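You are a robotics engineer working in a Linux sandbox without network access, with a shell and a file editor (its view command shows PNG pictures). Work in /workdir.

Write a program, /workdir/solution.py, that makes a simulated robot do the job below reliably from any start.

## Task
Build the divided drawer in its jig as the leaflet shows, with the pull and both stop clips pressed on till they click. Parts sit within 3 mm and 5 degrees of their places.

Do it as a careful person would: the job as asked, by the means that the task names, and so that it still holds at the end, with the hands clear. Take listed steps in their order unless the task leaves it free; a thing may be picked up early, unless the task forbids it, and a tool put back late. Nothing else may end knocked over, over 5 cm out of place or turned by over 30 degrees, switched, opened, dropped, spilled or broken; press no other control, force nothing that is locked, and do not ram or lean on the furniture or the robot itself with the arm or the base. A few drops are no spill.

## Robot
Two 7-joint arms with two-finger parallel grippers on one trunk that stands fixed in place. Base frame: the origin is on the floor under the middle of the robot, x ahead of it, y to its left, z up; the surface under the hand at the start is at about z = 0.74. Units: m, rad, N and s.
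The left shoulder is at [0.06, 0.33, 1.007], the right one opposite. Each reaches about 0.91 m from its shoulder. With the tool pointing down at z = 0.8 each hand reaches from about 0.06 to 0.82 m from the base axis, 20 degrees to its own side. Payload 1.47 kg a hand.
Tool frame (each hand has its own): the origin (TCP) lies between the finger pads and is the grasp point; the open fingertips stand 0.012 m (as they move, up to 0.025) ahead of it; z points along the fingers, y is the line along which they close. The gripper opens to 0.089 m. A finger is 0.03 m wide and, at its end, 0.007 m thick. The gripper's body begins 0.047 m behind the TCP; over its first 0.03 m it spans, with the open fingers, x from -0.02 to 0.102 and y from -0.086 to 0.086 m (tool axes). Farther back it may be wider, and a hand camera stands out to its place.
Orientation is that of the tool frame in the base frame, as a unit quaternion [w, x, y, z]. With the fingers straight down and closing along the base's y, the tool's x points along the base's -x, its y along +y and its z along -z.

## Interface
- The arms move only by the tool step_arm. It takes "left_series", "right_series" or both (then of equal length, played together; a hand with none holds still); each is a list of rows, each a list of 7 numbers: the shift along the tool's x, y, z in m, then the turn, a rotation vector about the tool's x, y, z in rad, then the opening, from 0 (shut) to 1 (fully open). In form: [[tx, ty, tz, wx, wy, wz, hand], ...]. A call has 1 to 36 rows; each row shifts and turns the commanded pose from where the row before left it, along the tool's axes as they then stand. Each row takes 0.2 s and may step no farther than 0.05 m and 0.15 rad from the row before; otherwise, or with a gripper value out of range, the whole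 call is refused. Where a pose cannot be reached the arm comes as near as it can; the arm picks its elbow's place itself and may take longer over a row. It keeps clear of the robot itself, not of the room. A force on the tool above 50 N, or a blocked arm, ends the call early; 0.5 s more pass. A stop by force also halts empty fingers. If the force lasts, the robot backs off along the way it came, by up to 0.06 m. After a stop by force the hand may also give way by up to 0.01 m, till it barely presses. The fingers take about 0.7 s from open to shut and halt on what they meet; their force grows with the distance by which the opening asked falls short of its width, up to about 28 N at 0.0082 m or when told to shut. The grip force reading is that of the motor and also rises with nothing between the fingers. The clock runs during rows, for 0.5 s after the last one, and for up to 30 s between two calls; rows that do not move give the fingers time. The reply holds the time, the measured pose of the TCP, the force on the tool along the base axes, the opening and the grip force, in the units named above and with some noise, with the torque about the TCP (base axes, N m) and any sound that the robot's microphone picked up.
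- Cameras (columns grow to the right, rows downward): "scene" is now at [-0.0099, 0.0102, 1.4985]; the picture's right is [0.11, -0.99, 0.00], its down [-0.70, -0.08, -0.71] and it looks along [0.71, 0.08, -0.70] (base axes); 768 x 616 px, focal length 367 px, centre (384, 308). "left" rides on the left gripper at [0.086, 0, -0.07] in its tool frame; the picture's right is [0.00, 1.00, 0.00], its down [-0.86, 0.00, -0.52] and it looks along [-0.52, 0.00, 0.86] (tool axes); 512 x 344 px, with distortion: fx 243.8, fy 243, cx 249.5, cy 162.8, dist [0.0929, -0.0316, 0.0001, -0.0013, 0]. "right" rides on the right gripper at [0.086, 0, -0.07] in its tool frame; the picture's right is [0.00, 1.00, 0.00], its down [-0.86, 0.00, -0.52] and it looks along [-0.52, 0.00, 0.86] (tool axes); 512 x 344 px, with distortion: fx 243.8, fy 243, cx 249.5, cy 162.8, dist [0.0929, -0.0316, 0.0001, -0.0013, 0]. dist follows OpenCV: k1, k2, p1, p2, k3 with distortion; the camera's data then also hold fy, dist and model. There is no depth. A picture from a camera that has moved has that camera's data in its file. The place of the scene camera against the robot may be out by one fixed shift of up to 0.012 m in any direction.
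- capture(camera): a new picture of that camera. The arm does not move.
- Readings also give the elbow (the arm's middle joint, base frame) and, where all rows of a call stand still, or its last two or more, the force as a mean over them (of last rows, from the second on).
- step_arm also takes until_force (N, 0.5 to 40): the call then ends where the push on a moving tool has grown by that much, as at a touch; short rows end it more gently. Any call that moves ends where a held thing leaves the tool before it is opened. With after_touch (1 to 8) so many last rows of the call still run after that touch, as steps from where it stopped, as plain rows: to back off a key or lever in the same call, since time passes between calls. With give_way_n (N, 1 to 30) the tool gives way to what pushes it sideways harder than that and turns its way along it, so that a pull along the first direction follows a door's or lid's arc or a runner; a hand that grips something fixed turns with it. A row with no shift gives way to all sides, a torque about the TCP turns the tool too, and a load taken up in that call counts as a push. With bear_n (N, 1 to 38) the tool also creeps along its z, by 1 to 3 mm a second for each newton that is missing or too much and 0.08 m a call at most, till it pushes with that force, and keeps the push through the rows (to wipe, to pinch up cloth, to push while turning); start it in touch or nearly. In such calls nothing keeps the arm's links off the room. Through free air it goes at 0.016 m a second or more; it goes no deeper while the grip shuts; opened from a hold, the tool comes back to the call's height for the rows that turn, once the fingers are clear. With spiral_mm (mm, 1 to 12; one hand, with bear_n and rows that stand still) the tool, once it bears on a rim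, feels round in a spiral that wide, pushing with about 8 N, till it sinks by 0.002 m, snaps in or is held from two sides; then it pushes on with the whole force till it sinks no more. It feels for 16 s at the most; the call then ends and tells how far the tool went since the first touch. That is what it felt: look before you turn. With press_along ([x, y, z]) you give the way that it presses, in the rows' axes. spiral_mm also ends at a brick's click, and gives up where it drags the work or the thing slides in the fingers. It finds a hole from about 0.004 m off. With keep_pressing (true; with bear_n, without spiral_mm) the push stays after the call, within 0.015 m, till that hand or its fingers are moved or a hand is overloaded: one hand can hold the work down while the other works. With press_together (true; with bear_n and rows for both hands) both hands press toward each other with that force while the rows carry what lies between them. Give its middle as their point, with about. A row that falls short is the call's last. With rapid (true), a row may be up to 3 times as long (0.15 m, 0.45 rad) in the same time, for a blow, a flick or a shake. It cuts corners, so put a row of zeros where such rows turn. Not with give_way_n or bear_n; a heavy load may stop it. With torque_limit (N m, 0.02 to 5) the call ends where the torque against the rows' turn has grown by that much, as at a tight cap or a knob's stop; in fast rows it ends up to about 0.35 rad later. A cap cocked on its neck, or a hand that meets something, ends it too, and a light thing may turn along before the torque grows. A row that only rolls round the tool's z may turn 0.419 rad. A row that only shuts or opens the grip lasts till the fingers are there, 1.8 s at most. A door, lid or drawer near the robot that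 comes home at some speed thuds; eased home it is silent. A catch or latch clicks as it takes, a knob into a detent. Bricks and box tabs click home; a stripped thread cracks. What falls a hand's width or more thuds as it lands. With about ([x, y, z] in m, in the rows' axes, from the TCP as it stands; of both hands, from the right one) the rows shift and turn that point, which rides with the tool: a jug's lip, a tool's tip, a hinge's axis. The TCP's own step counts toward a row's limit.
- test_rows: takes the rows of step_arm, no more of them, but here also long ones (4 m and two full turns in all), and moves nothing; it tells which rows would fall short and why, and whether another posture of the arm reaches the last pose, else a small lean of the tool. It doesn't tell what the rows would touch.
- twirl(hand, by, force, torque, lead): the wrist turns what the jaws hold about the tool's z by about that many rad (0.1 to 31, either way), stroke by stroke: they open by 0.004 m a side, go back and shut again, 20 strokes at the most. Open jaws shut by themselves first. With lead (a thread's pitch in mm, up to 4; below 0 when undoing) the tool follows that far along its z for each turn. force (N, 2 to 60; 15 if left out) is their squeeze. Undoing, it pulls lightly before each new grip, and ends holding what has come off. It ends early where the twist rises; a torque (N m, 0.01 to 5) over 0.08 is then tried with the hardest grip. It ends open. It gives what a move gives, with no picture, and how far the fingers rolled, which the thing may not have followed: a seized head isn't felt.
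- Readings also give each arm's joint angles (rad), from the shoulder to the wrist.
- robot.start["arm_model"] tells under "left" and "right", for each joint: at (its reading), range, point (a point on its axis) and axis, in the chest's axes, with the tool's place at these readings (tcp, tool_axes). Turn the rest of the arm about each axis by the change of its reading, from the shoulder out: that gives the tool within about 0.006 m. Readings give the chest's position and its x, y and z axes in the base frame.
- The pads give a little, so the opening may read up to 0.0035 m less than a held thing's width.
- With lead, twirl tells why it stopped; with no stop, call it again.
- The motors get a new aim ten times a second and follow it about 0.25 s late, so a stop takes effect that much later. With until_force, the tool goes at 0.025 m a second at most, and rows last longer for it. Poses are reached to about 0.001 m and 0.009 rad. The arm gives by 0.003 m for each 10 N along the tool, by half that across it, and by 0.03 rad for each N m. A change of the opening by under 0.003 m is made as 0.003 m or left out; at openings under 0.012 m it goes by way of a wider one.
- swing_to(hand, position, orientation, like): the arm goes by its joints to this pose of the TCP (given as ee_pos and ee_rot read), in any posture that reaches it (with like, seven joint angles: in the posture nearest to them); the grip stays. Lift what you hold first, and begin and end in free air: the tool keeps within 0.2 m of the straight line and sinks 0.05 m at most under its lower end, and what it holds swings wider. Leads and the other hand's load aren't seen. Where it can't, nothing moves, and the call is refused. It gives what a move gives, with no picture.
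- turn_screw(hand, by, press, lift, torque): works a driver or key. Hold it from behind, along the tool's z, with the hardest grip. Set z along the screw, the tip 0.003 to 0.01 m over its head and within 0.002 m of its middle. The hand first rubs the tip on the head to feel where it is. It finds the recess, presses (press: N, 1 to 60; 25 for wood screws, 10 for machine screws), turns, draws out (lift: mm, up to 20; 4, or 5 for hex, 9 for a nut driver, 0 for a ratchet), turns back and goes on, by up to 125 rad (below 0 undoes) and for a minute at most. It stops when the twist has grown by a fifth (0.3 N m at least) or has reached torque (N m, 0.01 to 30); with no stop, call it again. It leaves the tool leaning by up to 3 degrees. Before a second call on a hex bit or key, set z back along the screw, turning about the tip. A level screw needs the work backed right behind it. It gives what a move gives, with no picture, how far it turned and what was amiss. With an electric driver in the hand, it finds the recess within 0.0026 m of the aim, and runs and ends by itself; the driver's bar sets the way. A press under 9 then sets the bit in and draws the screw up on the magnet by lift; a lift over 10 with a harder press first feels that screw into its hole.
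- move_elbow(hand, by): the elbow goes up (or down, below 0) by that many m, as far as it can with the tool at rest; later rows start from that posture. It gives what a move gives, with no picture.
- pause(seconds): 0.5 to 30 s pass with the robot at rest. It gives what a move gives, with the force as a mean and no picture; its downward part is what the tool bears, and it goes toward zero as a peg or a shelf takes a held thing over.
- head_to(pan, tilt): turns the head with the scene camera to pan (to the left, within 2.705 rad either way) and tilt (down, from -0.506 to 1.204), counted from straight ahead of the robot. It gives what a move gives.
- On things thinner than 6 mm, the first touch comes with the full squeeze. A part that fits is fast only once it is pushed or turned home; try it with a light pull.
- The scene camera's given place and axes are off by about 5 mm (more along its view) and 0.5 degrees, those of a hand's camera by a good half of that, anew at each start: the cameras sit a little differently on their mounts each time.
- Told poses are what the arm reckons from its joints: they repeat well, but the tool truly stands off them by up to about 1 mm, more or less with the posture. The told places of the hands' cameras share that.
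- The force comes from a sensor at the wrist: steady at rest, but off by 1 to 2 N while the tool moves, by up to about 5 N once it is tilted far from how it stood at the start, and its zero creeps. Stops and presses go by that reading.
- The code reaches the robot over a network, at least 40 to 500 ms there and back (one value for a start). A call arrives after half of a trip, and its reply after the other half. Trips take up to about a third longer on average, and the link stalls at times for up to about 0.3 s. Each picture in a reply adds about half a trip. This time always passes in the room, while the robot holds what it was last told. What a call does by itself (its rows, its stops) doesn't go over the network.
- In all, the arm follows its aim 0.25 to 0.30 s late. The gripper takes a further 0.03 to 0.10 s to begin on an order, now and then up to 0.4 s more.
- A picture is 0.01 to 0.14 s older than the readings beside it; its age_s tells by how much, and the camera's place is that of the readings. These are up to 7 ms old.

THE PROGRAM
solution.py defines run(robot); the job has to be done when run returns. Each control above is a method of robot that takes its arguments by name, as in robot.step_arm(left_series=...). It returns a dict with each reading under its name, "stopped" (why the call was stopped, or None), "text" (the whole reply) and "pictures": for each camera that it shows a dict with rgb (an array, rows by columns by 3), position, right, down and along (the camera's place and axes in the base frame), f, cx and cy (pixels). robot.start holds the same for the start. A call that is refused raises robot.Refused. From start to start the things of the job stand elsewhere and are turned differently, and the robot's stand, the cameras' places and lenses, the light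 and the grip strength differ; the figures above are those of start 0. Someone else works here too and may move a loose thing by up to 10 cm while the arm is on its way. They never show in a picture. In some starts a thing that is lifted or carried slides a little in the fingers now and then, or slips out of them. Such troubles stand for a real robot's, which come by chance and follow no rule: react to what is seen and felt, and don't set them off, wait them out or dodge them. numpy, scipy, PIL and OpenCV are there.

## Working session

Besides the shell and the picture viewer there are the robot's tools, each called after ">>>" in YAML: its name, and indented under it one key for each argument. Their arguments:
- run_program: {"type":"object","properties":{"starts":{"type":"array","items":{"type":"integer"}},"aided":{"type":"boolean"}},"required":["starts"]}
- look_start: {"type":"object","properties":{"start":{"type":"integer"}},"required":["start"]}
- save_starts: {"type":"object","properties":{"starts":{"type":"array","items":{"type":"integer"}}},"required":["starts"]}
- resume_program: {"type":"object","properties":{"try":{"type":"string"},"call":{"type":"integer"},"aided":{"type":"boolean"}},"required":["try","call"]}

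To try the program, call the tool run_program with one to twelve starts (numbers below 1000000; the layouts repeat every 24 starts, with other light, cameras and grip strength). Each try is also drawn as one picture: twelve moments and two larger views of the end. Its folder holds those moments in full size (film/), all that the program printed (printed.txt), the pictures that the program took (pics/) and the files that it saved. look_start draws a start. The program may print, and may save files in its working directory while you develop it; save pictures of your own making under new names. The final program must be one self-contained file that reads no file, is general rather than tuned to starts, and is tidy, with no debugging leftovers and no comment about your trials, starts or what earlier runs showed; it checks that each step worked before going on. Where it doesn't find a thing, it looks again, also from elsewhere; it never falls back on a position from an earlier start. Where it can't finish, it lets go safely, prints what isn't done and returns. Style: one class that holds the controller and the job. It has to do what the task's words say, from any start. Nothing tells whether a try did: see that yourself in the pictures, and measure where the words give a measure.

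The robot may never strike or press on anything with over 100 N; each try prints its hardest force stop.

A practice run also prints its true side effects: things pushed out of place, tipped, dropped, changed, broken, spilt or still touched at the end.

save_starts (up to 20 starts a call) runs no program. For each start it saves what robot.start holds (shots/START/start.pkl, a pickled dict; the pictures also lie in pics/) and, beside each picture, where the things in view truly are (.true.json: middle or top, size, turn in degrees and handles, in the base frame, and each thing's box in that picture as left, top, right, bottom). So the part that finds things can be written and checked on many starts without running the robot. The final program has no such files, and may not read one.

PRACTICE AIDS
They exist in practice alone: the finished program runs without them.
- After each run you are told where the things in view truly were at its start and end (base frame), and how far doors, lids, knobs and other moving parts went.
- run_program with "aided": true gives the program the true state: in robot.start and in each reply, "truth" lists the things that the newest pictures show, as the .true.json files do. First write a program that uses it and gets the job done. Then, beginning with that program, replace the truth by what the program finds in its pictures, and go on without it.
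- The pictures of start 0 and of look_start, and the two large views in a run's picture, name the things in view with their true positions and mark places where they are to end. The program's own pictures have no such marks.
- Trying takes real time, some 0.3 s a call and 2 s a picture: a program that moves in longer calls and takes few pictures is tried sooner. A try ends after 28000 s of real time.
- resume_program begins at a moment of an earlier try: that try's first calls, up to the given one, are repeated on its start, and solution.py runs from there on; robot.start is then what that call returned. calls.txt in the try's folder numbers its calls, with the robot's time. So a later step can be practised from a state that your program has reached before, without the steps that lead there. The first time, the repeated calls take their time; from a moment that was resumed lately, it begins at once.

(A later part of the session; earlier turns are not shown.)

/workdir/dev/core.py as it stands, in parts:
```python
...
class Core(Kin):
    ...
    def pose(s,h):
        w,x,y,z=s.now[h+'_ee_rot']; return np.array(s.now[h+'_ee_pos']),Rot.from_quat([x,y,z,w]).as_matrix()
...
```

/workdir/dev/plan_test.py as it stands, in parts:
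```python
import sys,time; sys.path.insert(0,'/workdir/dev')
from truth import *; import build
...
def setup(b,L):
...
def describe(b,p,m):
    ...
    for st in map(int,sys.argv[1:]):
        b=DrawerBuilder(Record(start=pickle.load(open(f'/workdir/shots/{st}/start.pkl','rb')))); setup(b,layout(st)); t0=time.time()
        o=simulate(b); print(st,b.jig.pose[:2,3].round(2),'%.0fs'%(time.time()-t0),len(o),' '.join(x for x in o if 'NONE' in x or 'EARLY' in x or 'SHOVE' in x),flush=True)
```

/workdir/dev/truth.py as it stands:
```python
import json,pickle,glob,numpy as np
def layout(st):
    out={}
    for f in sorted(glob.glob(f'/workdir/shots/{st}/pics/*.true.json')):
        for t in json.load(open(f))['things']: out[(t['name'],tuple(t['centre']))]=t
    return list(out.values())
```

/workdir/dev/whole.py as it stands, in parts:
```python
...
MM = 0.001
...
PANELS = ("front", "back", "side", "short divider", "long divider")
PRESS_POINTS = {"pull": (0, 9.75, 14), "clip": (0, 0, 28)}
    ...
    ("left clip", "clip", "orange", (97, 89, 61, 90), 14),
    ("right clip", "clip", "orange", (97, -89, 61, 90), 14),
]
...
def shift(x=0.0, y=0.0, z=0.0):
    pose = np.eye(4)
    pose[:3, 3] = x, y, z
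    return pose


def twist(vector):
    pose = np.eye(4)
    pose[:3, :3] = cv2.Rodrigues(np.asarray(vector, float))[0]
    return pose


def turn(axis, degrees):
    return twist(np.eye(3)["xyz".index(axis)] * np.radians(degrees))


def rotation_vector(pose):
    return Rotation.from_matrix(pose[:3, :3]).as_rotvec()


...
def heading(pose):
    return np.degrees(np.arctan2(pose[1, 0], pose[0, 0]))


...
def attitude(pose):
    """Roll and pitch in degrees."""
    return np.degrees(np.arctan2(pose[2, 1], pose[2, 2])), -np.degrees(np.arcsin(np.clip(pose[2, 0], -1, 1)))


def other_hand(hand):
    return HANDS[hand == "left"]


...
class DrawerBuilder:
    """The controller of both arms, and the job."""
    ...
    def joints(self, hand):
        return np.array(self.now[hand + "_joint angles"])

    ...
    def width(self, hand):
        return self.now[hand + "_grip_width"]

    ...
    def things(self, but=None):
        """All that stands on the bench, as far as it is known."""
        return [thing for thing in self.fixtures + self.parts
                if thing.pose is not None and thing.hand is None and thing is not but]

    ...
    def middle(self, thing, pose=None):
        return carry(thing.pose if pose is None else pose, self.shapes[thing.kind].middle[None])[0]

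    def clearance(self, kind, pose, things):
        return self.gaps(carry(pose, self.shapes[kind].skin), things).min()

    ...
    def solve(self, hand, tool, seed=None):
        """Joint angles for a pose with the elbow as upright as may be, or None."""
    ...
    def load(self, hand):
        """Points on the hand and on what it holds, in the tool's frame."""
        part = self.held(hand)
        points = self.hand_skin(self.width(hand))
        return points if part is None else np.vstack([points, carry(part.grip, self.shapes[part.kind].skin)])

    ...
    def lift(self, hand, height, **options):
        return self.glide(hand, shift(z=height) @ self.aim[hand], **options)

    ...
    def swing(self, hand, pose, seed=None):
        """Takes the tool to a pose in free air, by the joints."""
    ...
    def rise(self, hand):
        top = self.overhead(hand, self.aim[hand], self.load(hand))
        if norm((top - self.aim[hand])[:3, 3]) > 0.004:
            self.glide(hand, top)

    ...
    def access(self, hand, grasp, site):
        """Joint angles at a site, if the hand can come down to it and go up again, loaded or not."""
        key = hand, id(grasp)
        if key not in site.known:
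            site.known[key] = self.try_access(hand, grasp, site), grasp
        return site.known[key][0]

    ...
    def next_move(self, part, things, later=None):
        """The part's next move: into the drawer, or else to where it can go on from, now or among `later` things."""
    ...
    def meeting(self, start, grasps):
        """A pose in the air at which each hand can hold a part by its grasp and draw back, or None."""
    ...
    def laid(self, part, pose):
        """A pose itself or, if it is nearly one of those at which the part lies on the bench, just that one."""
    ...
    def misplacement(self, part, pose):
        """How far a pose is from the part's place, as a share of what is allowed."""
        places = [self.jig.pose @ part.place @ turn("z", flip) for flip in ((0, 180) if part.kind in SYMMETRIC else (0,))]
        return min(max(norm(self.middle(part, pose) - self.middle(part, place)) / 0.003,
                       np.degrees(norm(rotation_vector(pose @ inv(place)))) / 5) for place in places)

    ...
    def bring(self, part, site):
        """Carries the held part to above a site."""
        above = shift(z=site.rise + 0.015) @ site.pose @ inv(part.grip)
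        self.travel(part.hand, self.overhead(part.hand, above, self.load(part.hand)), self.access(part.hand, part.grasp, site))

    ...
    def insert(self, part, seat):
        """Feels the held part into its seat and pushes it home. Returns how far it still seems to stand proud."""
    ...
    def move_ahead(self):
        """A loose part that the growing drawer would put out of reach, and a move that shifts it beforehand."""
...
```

```bash
cd /workdir && which gcc cc g++ clang tcc 2>/dev/null; python3 - <<'E'
import importlib.util as u
print({m: bool(u.find_spec(m)) for m in ("numba","mujoco","pybullet","ode","cffi")})
E
grep -h -B3 -A2 'SETBACK.*slipped' runs/020_start*/log.txt runs/018_start13/log.txt | grep -v '^--' | cut -c1-110 | grep -v pic | head -70
```

```text
{'numba': False, 'mujoco': True, 'pybullet': False, 'ode': False, 'cffi': False}
375 step_ r 5 t794 [ 624.3 -180.8  817.7] F [-0.3  0.1 -0.8] w4.0 {'until_force': 15} T [ 0. -5.  1.]
376 step_ r 5 t796 [ 624.4 -181.1  887.9] F [-0.1  0.2 -0.7] w0.0  stopped in row 5 (right hand): the held thi
SETBACK the green bin slipped out of the fingers
377 swing r 0 t799 [ 199.5 -550.2 1051.7] F [ 0.2  0.1 -0.4] w0.0 
460 step_ r 5 t965 [ 668.4 -323.5  817.9] F [-0.2  0.  -0.9] w4.0 {'until_force': 15} T [ 1. -5.  0.]
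461 step_ r 5 t966 [ 668.3 -323.1  888.1] F [-0.4 -0.2 -0.4] w0.0  stopped in row 5 (right hand): the held thi
SETBACK the yellow bin slipped out of the fingers
462 swing r 0 t969 [ 199.6 -549.8 1051.6] F [-0.2 -0.1 -0.6] w0.0 
508 step_ r 5 t1066 [ 666.7 -321.9  818.3] F [-0.4 -0.1 -0.8] w4.0 {'until_force': 15} T [ 3. -7.  1.]
509 step_ r 5 t1068 [ 667.1 -321.9  887.4] F [-0.4 -0.1 -0.9] w4.0 
510 step_ r 9 t1070 [ 599.9 -153.2  908.1] F [-0.2 -0.1 -0.5] w0.0  heard: thud stopped in row 9 (right hand):
SETBACK the yellow bin slipped out of the fingers
511 swing r 0 t1072 [ 199.2 -549.5 1051.4] F [-0.5 -0.1 -0.3] w0.0 
294 step_ r 5 t664 [ 712.2 -234.9  836.8] F [ 0.5  0.2 -1. ] w12.0 {'until_force': 15} T [-6.  7.  1.]
295 step_ r 5 t666 [ 702.2 -236.4  903. ] F [ 0.9  0.3 -1.1] w12.0 
296 step_ r 18 t668 [ 701.3 -213.9  908.2] F [ 0.5  0.7 -0.4] w0.0  heard: thud stopped in row 4 (right hand):
SETBACK the right side slipped out of the fingers
297 swing r 0 t670 [ 598.1 -440.5 1034.2] F [ 0.8  0.4 -0.1] w0.0 
298 swing r 0 t672 [ 391.4 -559.5 1086. ] F [ 0.9  0.5 -0.4] w0.0 
199 step_ l 5 t447 [650.2 297.3 840.5] F [-0.4 -0.3 -2.1] w16.0 {'until_force': 15} T [ 5. -8.  2.]
200 step_ l 5 t449 [650.1 297.9 907.7] F [-0.2 -0.2 -2.1] w16.0 
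201 step_ l 20 t454 [ 564.7 -118.8  906.8] F [-0.3 -0.2  0.2] w0.0  stopped in row 20 (left hand): the held th
SETBACK the front slipped out of the fingers
202 swing l 0 t456 [ 513.2  388.5 1079.8] F [-0.1 -0.3  0.2] w0.0 
203 swing l 0 t458 [ 199.5  549.2 1051.8] F [-0.2 -0.2  0. ] w0.0 
704 step_ r 3 t1354 [500.4 121.6 782.5] F [ 0.6 -0.2 -1.3] w4.0 
706 step_ r 5 t1357 [500.2 121.5 817.3] F [ 0.6 -0.3 -1.9] w0.0 {'until_force': 15} stopped in row 5 (right ha
SETBACK the blue bin slipped out of the fingers
707 step_ r 4 t1358 [500.  120.9 869. ] F [ 0.8 -0.1 -1.7] w0.0 
708 swing r 0 t1360 [ 574.  -227.6  990.3] F [ 0.6 -0.2 -1.3] w0.0 
322 step_ l 3 t651 [452.8 296.9 779.5] F [ 0.1  2.1 -0.1] w8.0 
324 step_ l 5 t653 [452.8 294.5 815.4] F [-0.3  0.1 -0.4] w0.0 {'until_force': 15} stopped in row 5 (left hand
SETBACK the far long divider slipped out of the fingers
325 step_ l 4 t655 [452.6 294.5 869.2] F [-0.2  0.1 -0.4] w0.0 
326 swing l 0 t657 [ 199.6  550.4 1052.7] F [ 0.   0.1 -0.4] w0.0 
434 step_ r 3 t862 [ 643.6 -299.7  783.1] F [0.1 0.2 0.9] w4.0 
436 step_ r 5 t865 [ 643.7 -299.4  818.5] F [0.4 0.3 0.6] w0.0 {'until_force': 15} stopped in row 5 (right han
SETBACK the green bin slipped out of the fingers
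437 step_ r 4 t866 [ 643.  -299.5  869.1] F [ 0.  -0.4  0.5] w0.0 
438 swing r 0 t868 [ 199.8 -549.9 1052.4] F [0.  0.1 0.5] w0.0 
485 step_ r 5 t961 [ 645.1 -301.1  818.2] F [0.2 0.1 0.6] w4.0 {'until_force': 15} T [-2.  4.  0.]
486 step_ r 5 t962 [ 644.9 -300.8  885.7] F [-0.2  0.5  1.1] w0.0  stopped in row 5 (right hand): the held thi
SETBACK the green bin slipped out of the fingers
487 swing r 0 t964 [ 199.5 -549.9 1052.2] F [0.4 0.2 0.9] w0.0 
568 step_ r 5 t1111 [ 652.4 -509.1  817.1] F [0.2 0.6 0.2] w4.0 {'until_force': 15} T [-11.   4.   1.]
569 step_ r 5 t1113 [ 652.  -508.7  887.8] F [-0.1  0.7 -0.7] w4.0 
570 step_ r 26 t1116 [ 662.1 -271.9  887.9] F [0.3 0.7 0.8] w0.0  heard: thud stopped in row 11 (right hand): 
SETBACK the yellow bin slipped out of the fingers
571 swing r 0 t1118 [ 199.7 -549.7 1052.1] F [0.3 0.5 0.5] w0.0 
764 step_ r 5 t1483 [ 660.9 -231.2  815.7] F [-0.2  0.6  0.9] w24.0 {'until_force': 15} T [-10.  -1.   1.]
765 step_ r 5 t1485 [ 660.8 -231.   885.6] F [-0.6  0.8  0.8] w24.0 
766 step_ r 18 t1487 [ 650.3 -100.6  887.1] F [-0.7  0.6  1.3] w0.0  heard: thud stopped in row 7 (right hand)
SETBACK the left clip slipped out of the fingers
767 swing r 0 t1489 [ 583.1 -376.2 1000.7] F [-0.2  0.4  0.7] w0.0 
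768 swing r 0 t1491 [ 394.8 -534.7 1057.3] F [-0.2  0.6  0.8] w0.0 
402 step_ r 5 t782 [ 702.3 -191.9  817.4] F [ 1.   0.1 -0.6] w7.9 
403 step_ r 5 t784 [ 702.1 -191.2  885.1] F [ 1.1  0.4 -0.9] w7.9 
404 step_ r 8 t785 [ 714.9 -112.8  887.1] F [ 1.1  0.3 -0.4] w0.0  heard: thud stopped in row 4 (right hand): 
SETBACK the right short divider slipped out of the fingers
405 swing r 0 t787 [ 623.2 -402.3 1008. ] F [ 0.6 -0.1  0.2] w0.0 
406 swing r 0 t789 [ 408.3 -552.6 1064.3] F [ 0.7  0.3 -0.1] w0.0 
```

```bash
cd /workdir && cat > dev/fall.py <<'E'
"""dev only: my own box models in a physics library; drops parts on their planned way and lets the planner go on with true poses"""
import os; os.environ['OMP_NUM_THREADS']=os.environ['OPENBLAS_NUM_THREADS']='1'
import sys,copy,time; sys.path.insert(0,'/workdir/dev')
from plan_test import *
import mujoco
np.set_printoptions(precision=0,suppress=True,linewidth=200)
def pq(T):
    x,y,z,w=Rotation.from_matrix(T[:3,:3]).as_quat(); return 'pos="%f %f %f" quat="%f %f %f %f"'%(*T[:3,3],w,x,y,z)
def geoms(cells,dens=600): return ''.join('<geom type="box" pos="%f %f %f" size="%f %f %f" density="%d"/>'%(*((c[0::2]+c[1::2])/2),*((c[1::2]-c[0::2])/2),dens) for c in cells)
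def physics(b,part,pose,vel,spin,T=1.6):
    x='<mujoco><option timestep="0.001" cone="elliptic"/><default><geom friction="0.6" solref="0.006 0.7"/></default><worldbody><geom type="plane" size="3 3 1"/>'
    J=b.jig.pose[:3,3]; x+='<geom type="box" pos="%f %f .72" size=".355 .745 .02"/>'%(J[0]+.125,J[1])
    for f in b.fixtures:
        if f.kind in('jig','bottom','sheet','leaflet'): x+='<body %s>%s</body>'%(pq(f.pose),geoms(b.shapes[f.kind].cells))
        if f.kind=='rack':
            h=f.slot; x+='<body %s>%s</body>'%(pq(f.pose),geoms(np.array([(-65,65,-24,24,-4,0)]+[(a,a+20,c,d,0,18.5) for a in(-65,45) for c,d in((h,24),(-24,-h))])*MM))
    free=[]
    for p in b.parts:
        P=pose if p is part else p.pose
        if p is part or not p.done and norm((b.middle(p)-b.middle(part,pose))[:2])<.3: free.append(p); x+='<body %s><freejoint/>%s</body>'%(pq(P),geoms(b.shapes[p.kind].cells))
        elif p.done: x+='<body %s>%s</body>'%(pq(P),geoms(b.shapes[p.kind].cells))
    m=mujoco.MjModel.from_xml_string(x+'</worldbody></mujoco>'); d=mujoco.MjData(m); k=[p is part for p in free].index(True)
    d.qvel[6*k:6*k+3]=vel; d.qvel[6*k+3:6*k+6]=pose[:3,:3].T@spin
    mujoco.mj_step(m,d,int(T*1000)); out={}
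    for k,p in enumerate(free):
        q=d.qpos[7*k:7*k+7]; P=shift(*q[:3]); P[:3,:3]=Rotation.from_quat([*q[4:],q[3]]).as_matrix()
        if p is part or np.abs(P-p.pose)[:3].dot([1,1,1,30]).max()>.2: out[p.name]=P
    return out
class Done(Exception): pass
class Fake:
    """takes rows and swings, and records where the tool goes"""
    class Refused(Exception): pass
    def __init__(s,start): s.start=start
def make(st):
    b=DrawerBuilder(Fake(pickle.load(open(f'/workdir/shots/{st}/start.pkl','rb')))); setup(b,layout(st)); b.now=dict(b.now)
    racks=[f for f in b.fixtures if f.kind=='rack']
    for f,p in zip(racks,[p for p in b.parts if p.kind in PANELS]): f.slot=b.shapes[p.kind].size[1]/2/MM+.7
    J=b.jig.pose[:3,3]; g=np.array([(x,y) for x in np.arange(-.22,.465,.01) for y in np.arange(-.73,.735,.01)])
    b.bare=np.c_[g+J[:2],np.minimum(np.minimum(g[:,0]+.225,.465-g[:,0]),.74-abs(g[:,1]))]
    return b
def put(b,hand,T,w,q=None):
    q=b.solve(hand,T,q) if q is not None else b.solve(hand,T); x,y,z,k=Rotation.from_matrix(T[:3,:3]).as_quat()
    b.now.update({hand+'_ee_pos':T[:3,3],hand+'_ee_rot':[k,x,y,z],hand+'_grip_width':w}); b.aim[hand]=T
    if q is not None: b.now[hand+'_joint angles']=q
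def way(b,p,m):
    """the part's poses on its way: (pose, velocity, phase)"""
    h=m.hand; o=other_hand(h); side=1 if o=='left' else -1
    put(b,o,shift(*b.arms[o].shoulder+[0.14,0.22*side,0.045])@turn('z',20*side)@turn('x',180),.088)
    old=p.pose; T=p.pose@m.grasp.pose; p.hand,p.grasp,p.grip=h,m.grasp,inv(m.grasp.pose); out=[]
    put(b,h,T,m.grasp.width,b.access(h,m.grasp,m.start))
    def follow(hand,poses,pace,rest=0,**k):
        for A,B in zip([b.aim[hand]]+poses,poses):
            d=(B-A)[:3,3]; r=rotation_vector(inv(A)@B); n=max(1,int(np.ceil(max(norm(d)/pace,norm(r)/.1)-1e-6)))
            out.extend((shift(*d*(i+1)/n)@A@twist(r*(i+1)/n)@p.grip,d/n/.2) for i in range(n)); put(b,hand,B,m.grasp.width,b.joints(hand))
        out.extend([(out[-1][0],np.zeros(3))]*4)
    def leg(hand,joints,pose): put(b,hand,pose,m.grasp.width,joints)
    b.follow=follow; b.swing_leg=leg; b.park=lambda h:None; b.robot.move_elbow=lambda **k:b.now
    try:
        b.lift(h,m.start.rise,pace=.005)
        if m.act==b.pass_over: b.rise(h); b.swing(h,m.meeting@inv(p.grip))
        else: b.bring(p,m.goal)
    finally: del b.follow,b.swing_leg,b.park; p.hand=None; p.pose=old
    return out
def apply(b,p,m):
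    p.pose=m.goal.pose if m.goal.rest is None else m.goal.rest; p.done=m.act==b.seat
def choose(b):
    if hasattr(b,'choose'): return b.choose()
    p=next(p for p in b.parts if not p.done)
    return p.kind in PANELS and b.move_ahead() or (p,b.next_move(p,b.things()))
def state(b): return [(p.pose,p.done,p.planned is p.pose) for p in b.parts]
def restore(b,S):
    for p,(T,d,k) in zip(b.parts,S): p.pose,p.done,p.tried=T,d,[]; p.planned=T if k else None
def nominal(st):
    b=make(st); out=[]
    while not all(p.done for p in b.parts):
        p,m=choose(b)
        if not m: print(st,'NONE',p.name); p.done=True; p.pose=b.jig.pose@p.place; continue
        try: w=way(b,p,m) if m.act else []
        except Setback as e: print(st,'WAY',p.name,e); w=[]
        out.append(dict(name=p.name,state=state(b),way=w,text=describe(b,p,m))); apply(b,p,m)
    return out
def tell(b,p):
    return '%s@%s r%.0f p%.0f y%.0f'%(p.name,(b.middle(p)-b.jig.pose[:3,3])*1e3,*attitude(p.pose),heading(p.pose))
def recover(b,names):
    """plans on until the touched parts are done"""
    log=[]; touched=[p.pose for p in b.parts if p.name in names]
    for p in b.parts:
        if p.name in names and b.middle(p)[2]<.7: return 'FLOOR',log
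    kinds={(p.kind,p.colour) for p in b.parts if p.name in names}
    for k in range(30):
        if not any(not p.done and any(p.pose is T for T in touched) for p in b.parts): return 'ok',log
        p=next(p for p in b.parts if not p.done)
        if b.misplacement(p,p.pose)<1 and p.kind not in PRESS_POINTS: p.done=True; continue
        if (p.kind,p.colour) not in kinds and all(b.clearance(p.kind,T,[q for q in b.parts if any(q.pose is U for U in touched)])>.03 for T in(p.pose,b.jig.pose@p.place)):
            p.pose=b.jig.pose@p.place; p.done=True; continue
        p,m=choose(b)
        if not m: return 'NONE '+tell(b,p),log
        log.append(p.name+' '+describe(b,p,m)); was=any(p.pose is T for T in touched); apply(b,p,m)
        if was: touched.append(p.pose)
        if len(log)>9: break
    return 'LOOP',log
def sample(b,N,rng,kinds=None):
    while 1:
        mv=N[rng.integers(len(N))]; p=next(p for p in b.parts if p.name==mv['name'])
        k=int(rng.uniform(4,42))
        if k<len(mv['way']) and (not kinds or p.kind in kinds): break
    restore(b,mv['state']); T,v=mv['way'][k]
    out=physics(b,p,T,v,rng.normal(size=3)*1.5)
    for q in b.parts:
        if q.name in out: q.pose=b.laid(q,out[q.name])
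    return p,mv,k,out
if sys.argv[0].endswith('fall.py'):
    if sys.argv[1]=='plan':
        for st in map(int,sys.argv[2:]):
            t=time.time(); N=nominal(st); pickle.dump(N,open(f'/tmp/nom{st}.pkl','wb')); print(st,len(N),'%.0fs'%(time.time()-t),'; '.join(m['name'][:12]+' '+m['text'] for m in N if '>' in m['text'] or 'SH' in m['text']),flush=True)
    else:
        kinds=sys.argv[3].split(',') if len(sys.argv)>3 else None
        for seed in range(int(sys.argv[1]),int(sys.argv[2])):
            st=seed%24; b=make(st); N=pickle.load(open(f'/tmp/nom{st}.pkl','rb')); p,mv,k,out=sample(b,N,np.random.default_rng(seed),kinds)
            S=state(b); head='; '.join(tell(b,q) for q in b.parts if q.name in out); t=time.time(); r,log=recover(b,out)
            os.makedirs('/tmp/falls',exist_ok=True); pickle.dump((st,S,list(out)),open(f'/tmp/falls/{seed}.pkl','wb'))
            print(seed,'J%.2f'%b.jig.pose[0,3],r,'|',head,'|',len(log),'%.0fs'%(time.time()-t),'; '.join(log),flush=True)
E
(python3 dev/fall.py plan $(seq 0 2 22) > /tmp/n0.txt 2>&1 &) ; timeout 560 python3 dev/fall.py plan $(seq 1 2 23) > /tmp/n1.txt 2>&1; cat /tmp/n0.txt /tmp/n1.txt | sed 's/ tilt119>20>0//g; s/left clip/lc/g; s/right clip/rc/g' | cut -c1-330
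```

```text
0 17 20s blue bin R30>30w50@-150,-247; lc R59>-40w24@-169,-270; rc L-34>65w24@-180,-246
2 17 15s lc L0>0w24@-178,20 tilt119>119>119; lc L-34>65w24@-201,32; rc R64>-30w24@-196,11 tilt119>25>0
4 18 25s green bin R30>30w50@-151,-442; lc L20skew>20w24@-174,-27 tilt119>119>119; lc L-34>65w24@-204,-30; rc R59>-40w24@-200,-19
6 17 22s yellow bin R30>30w50@197,-270; lc L-29>65w24@-180,274 tilt119>25>0; rc R64>-30w24@181,-270 tilt119>25>0
8 18 29s lc R40>40w32@-204,-84 tilt119>119>119; green bin R45>45w75@-138,-325; lc L-34>65w24@-221,-68; rc R59>-40w24@-200,-103
10 16 12s lc L59>-40w24@180,73; rc R-34>65w24@180,26
12 17 19s green bin R30>30w50@-152,241; lc R59>-35w24@-198,30 tilt119>25>0; rc R64>-30w24@-196,11 tilt119>25>0
14 18 21s lc R0>0w24@202,-281 tilt119>119>119; lc R59>-40w24@211,-300; rc R0>0w24@202,-279 tilt119>119>119; rc R59>-40w24@211,-300
16 17 15s lc L0>0w24@-180,-272 tilt119>119>119; lc L-34>65w24@-204,-270; rc R-34>65w24@-180,-294
18 20 34s green bin R55>55w50@-158,235; blue bin R55>55w50@-168,229; lc R0>0w24@-182,249 tilt119>119>119; lc L54>-40w24@-198,240 tilt119>25>0; rc R10>10w32@-179,247 tilt119>119>119; rc L-34>65w24@-201,238
20 17 16s lc R0>0w24@-182,-270 tilt119>119>119; lc R-34>65w24@-180,-246; rc R54>-40w24@-159,-270 tilt119>25>0
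22 16 14s lc L59>-35w24@189,-281 tilt119>25>0; rc R-34>65w24@179,-312
1 17 20s lc R0>0w24@230,-238 tilt119>119>119; lc R59>-40w24@207,-240; rc R-34>65w24@318,-181
3 18 25s lc R45>45w14@143,-249 tilt119>119>119; lc R59>-40w24@139,-270; rc L0>0w24@211,262 tilt119>119>119; rc L-29>65w24@210,282 tilt119>25>0
5 17 16s pull R20>20w42@-185,17; lc L-39>60w24@-205,20; rc R-34>65w24@-204,20
7 17 28s lc L-34>60w24@227,210 tilt119>25>0; rc R20>20w24@-178,-270 tilt119>119>119; rc L-34>65w24@250,234
9 18 25s blue bin R55skew>55w50@-181,162; lc R0>0w14@-200,69 tilt119>119>119; lc L-34>65w24@-221,82; rc R-34>65w24@-221,58
11 19 57s lc SHOVE right lean19 by [-40.   1.]; blue bin R55>55w50@-149,242; lc R20>20w14@-194,69 tilt119>119>119; lc L-34>65w24@-221,82; rc L-34>65w24@-221,58
13 19 27s green bin R40>40w50@-149,-248; blue bin R10>10w50@-151,-251; lc R20>20w32@-192,-258 tilt119>119>119; lc R-34>65w24@-202,-249; rc L-34>65w24@-224,-30
15 19 32s green bin R0>0w50@-150,-270; yellow bin R20>20w50@-151,-272; pull R30>30w42@-160,-285; lc R-34>65w24@-221,-92; rc L-34>65w24@-224,-80
17 18 25s blue bin R40>40w50@-151,242; lc R0>0w32@-183,246 tilt119>119>119; lc L-34>65w24@-201,238; rc R-34>65w24@-201,238
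19 18 28s green bin R30>30w4@-157,240; blue bin R55>55w50@-181,162; lc R59>-40w24@-220,9; rc L59>-40w24@-220,9
21 18 21s pull R0>0w42@-180,20; lc R30>36w27@-186,31 tilt99>119>119; lc L-34>65w24@-201,32; rc R59>-35w24@-198,30 tilt119>25>0
23 17 20s blue bin R10>10w50@-151,239; lc L-34>65w24@-168,271; rc R59>-40w24@-180,227
```

```bash
cd /workdir && (timeout 570 python3 dev/fall.py 0 150 > /tmp/f0.txt 2>&1 &) ; timeout 570 python3 dev/fall.py 150 300 > /tmp/f1.txt 2>&1; cat /tmp/f0.txt /tmp/f1.txt | wc -l; cat /tmp/f0.txt /tmp/f1.txt | grep -v ' ok |' | cut -c1-250; cat /tmp/f0.txt | head -20 | cut -c1-200
```

```text
56
4 J0.61 NONE left clip@[-146.  -14.   10.] r119 p-0 y35 | left clip@[-146.  -14.   10.] r119 p-0 y35 | 0 25s 
5 J0.66 NONE pull@[ -4. -88.  42.] r152 p38 y-41 | pull@[ -4. -88.  42.] r152 p38 y-41 | 0 256s 
13 J0.71 FLOOR | right clip@[-365.  107. -726.] r-0 p0 y-129 | 0 0s 
15 J0.71 FLOOR | right clip@[-251. -173. -730.] r-118 p0 y-94 | 0 0s 
18 J0.66 NONE right clip@[-57. 112.  24.] r-118 p-0 y72 | right clip@[-57. 112.  24.] r-118 p-0 y72 | 0 93s 
21 J0.66 LOOP | left short divider@[-19.  14.  52.] r91 p21 y2; left clip@[  84. -181.   10.] r119 p0 y-103 | 10 16s left short divider PASS right lean8 w42 off-42>22; left short divider L0; far long divider L10; near long divider L0; green bin R20; 
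157 J0.71 NONE back@[132.  11.  24.] r115 p1 y88 | back@[132.  11.  24.] r115 p1 y88 | 0 5s 
159 J0.71 NONE left clip@[-72. -25.  25.] r-180 p90 y-91 | left clip@[-72. -25.  25.] r-180 p90 y-91 | 0 92s 
161 J0.66 NONE right clip@[-10.  79.  27.] r145 p0 y88 | right clip@[-10.  79.  27.] r145 p0 y88 | 0 208s 
163 J0.71 NONE green bin@[ 164. -159.   22.] r0 p-0 y128 | green bin@[ 164. -159.   22.] r0 p-0 y128 | 0 55s 
170 J0.66 FLOOR | left clip@[-554. -147. -730.] r118 p0 y20 | 0 0s 
0 J0.61 ok | left clip@[-180. -250.   14.] r0 p0 y-157 | 1 0s left clip L0
1 J0.41 ok | green bin@[153. -75.  33.] r141 p-0 y90 | 3 8s green bin R16>-35w75@201,-270 tilt141>90>90; green bin R-45>45w75@230,-257 tilt90>0>0; green bin R0
2 J0.66 ok | left clip@[-177.   22.   14.] r0 p-0 y86 | 1 0s left clip L10
3 J0.46 ok | left clip@[ 150. -250.   14.] r0 p-0 y145 | 1 0s left clip R0
4 J0.61 NONE left clip@[-146.  -14.   10.] r119 p-0 y35 | left clip@[-146.  -14.   10.] r119 p-0 y35 | 0 25s 
5 J0.66 NONE pull@[ -4. -88.  42.] r152 p38 y-41 | pull@[ -4. -88.  42.] r152 p38 y-41 | 0 256s 
6 J0.51 ok | near long divider@[-16. 350.  26.] r-90 p-0 y12 | 2 5s near long divider PASS left lean0 w42 off-30>42; near long divider R0
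7 J0.46 ok | right clip@[ 4. 77. 24.] r118 p0 y28 | 3 11s right clip L0>1w14@250,209 tilt118>119>119; right clip L59>-40w24@227,210 tilt119>20>0; right clip L0
8 J0.71 ok | blue bin@[  1. -80.  77.] r-134 p-26 y85 | 3 6s blue bin R-26>-45w75@-139,-269 tilt129>90>90; blue bin R45>-45w75@-141,-265 tilt90>0>0; blue bin R20
9 J0.71 ok | near long divider@[-18. 343.  26.] r-90 p0 y18 | 2 5s near long divider PASS left lean0 w42 off-90>0; near long divider R0
10 J0.46 ok | left clip@[-181.   53.   10.] r119 p0 y-60 | 2 2s left clip L59>-40w24@180,73 tilt119>20>0; left clip R0
11 J0.71 ok | front@[-23. 307.  54.] r90 p-0 y-20 | 2 5s front PASS left lean0 w68 off-45>40; front L0
12 J0.66 ok | yellow bin@[ 141. -219.   25.] r90 p-0 y-42 | 2 2s yellow bin R45>-45w75@-152,236 tilt90>0>0; yellow bin L20
13 J0.71 FLOOR | right clip@[-365.  107. -726.] r-0 p0 y-129 | 0 0s 
14 J0.46 ok | left side@[ -17. -249.   38.] r56 p0 y-180 | 3 24s left side SHOVE right lean0 by [-40.  -0.]; left side PASS right lean36 w61 off80>0; left side L0
15 J0.71 FLOOR | right clip@[-251. -173. -730.] r-118 p0 y-94 | 0 0s 
16 J0.66 ok | yellow bin@[ 133. -476.   22.] r0 p-0 y117 | 1 0s yellow bin R20
17 J0.66 ok | left clip@[-136. -138.   10.] r119 p-0 y177 | 3 5s left clip R0>0w32@-189,242 tilt119>119>119; left clip L-34>65w24@-201,238 tilt119>20>0; left clip R20
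18 J0.66 NONE right clip@[-57. 112.  24.] r-118 p-0 y72 | right clip@[-57. 112.  24.] r-118 p-0 y72 | 0 93s 
19 J0.71 ok | yellow bin@[55. -5. 77.] r-31 p17 y85 | 2 3s yellow bin L27>-10w75@-148,241 tilt35>0>0; yellow bin R20
```

```bash
cd /workdir && python3 - <<'E'
import re,glob,numpy as np
for f in sorted(glob.glob('runs/0[12][089]_start*/log.txt')):
    L=open(f).read().split('\n'); J=None
    for i,l in enumerate(L):
        if l.startswith('SURVEY'): J=np.array(re.findall(r'-?[\d.]+',l.split('[')[1])[:3],float)
        m=re.match(r'SETBACK the (.*) slipped',l)
        if m and ('clip' in l or 'pull' in l or 'bin' in l):
            k=i-1
            while '[' not in L[k] or L[k].startswith('NOTE'): k-=1
            P=np.array(re.findall(r'-?[\d.]+',L[k].split('[')[1])[:3],float)
            ids=[x for x in L[i:i+400] if x.startswith(('IDENT '+m[1],'MOVE'))]
            ids=ids[:next((n for n,x in enumerate(ids) if x.startswith('MOVE')),len(ids))]
            if not ids: print(f[5:16],m[1],'none'); continue
            x=max(ids,key=lambda x:float(re.search(r'score (\S+)',x)[1]))
            c=np.array(re.findall(r'-?[\d.]+',x.split(' at [')[1])[:3],float); t=re.search(r'tilt (\S+) cpu',x)
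            print(f[5:16],m[1],'from',(P-J).round(),'moved %.0f'%np.hypot(*(c-P)[:2]),'z %.0f'%(c-J)[2],'tilt',t and t[1],re.search(r'score (\S+)',x)[1])
E
```

```text
019_start0/ yellow bin from [  18. -314.  169.] moved 60 z 22 tilt 3 2.23
019_start0/ pull from [-147.  -76.  137.] moved 10 z 7 tilt 0 1.41
019_start0/ right clip from [-124. -213.  167.] moved 155 z 13 tilt 100 1.00
019_start10 pull from [-150. -108.  142.] moved 27 z 7 tilt 0 1.42
019_start10 left clip from [-150.   62.  144.] moved 24 z 10 tilt 119 2.05
019_start10 right clip from [ 140. -199.  126.] moved 47 z 10 tilt 119 2.17
019_start20 blue bin from [ 248. -232.  166.] moved 48 z 22 tilt 0 2.32
019_start20 pull from [-85. -85. 140.] moved 113 z 19 tilt 149 1.26
019_start20 left clip from [ -30. -324.  161.] moved 59 z 10 tilt 119 2.16
020_start38 green bin from [ 163. -211.  148.] moved 12 z 22 tilt 0 2.61
020_start38 yellow bin from [ 207. -353.  148.] moved 2 z 22 tilt 0 2.33
020_start38 yellow bin from [ 138. -183.  168.] moved 20 z 22 tilt 0 2.40
020_start41 blue bin from [-161.  240.   77.] moved 3 z 22 tilt 0 1.86
020_start46 green bin from [ 184. -329.   78.] moved 2 z 22 tilt 0 2.70
020_start46 green bin from [ 185. -330.  146.] moved 8 z 22 tilt 0 2.59
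020_start46 yellow bin from [ 202. -301.  148.] moved 82 z 22 tilt 0 2.39
020_start46 left clip from [ 190. -130.  147.] moved 38 z 14 tilt 0 1.69
```

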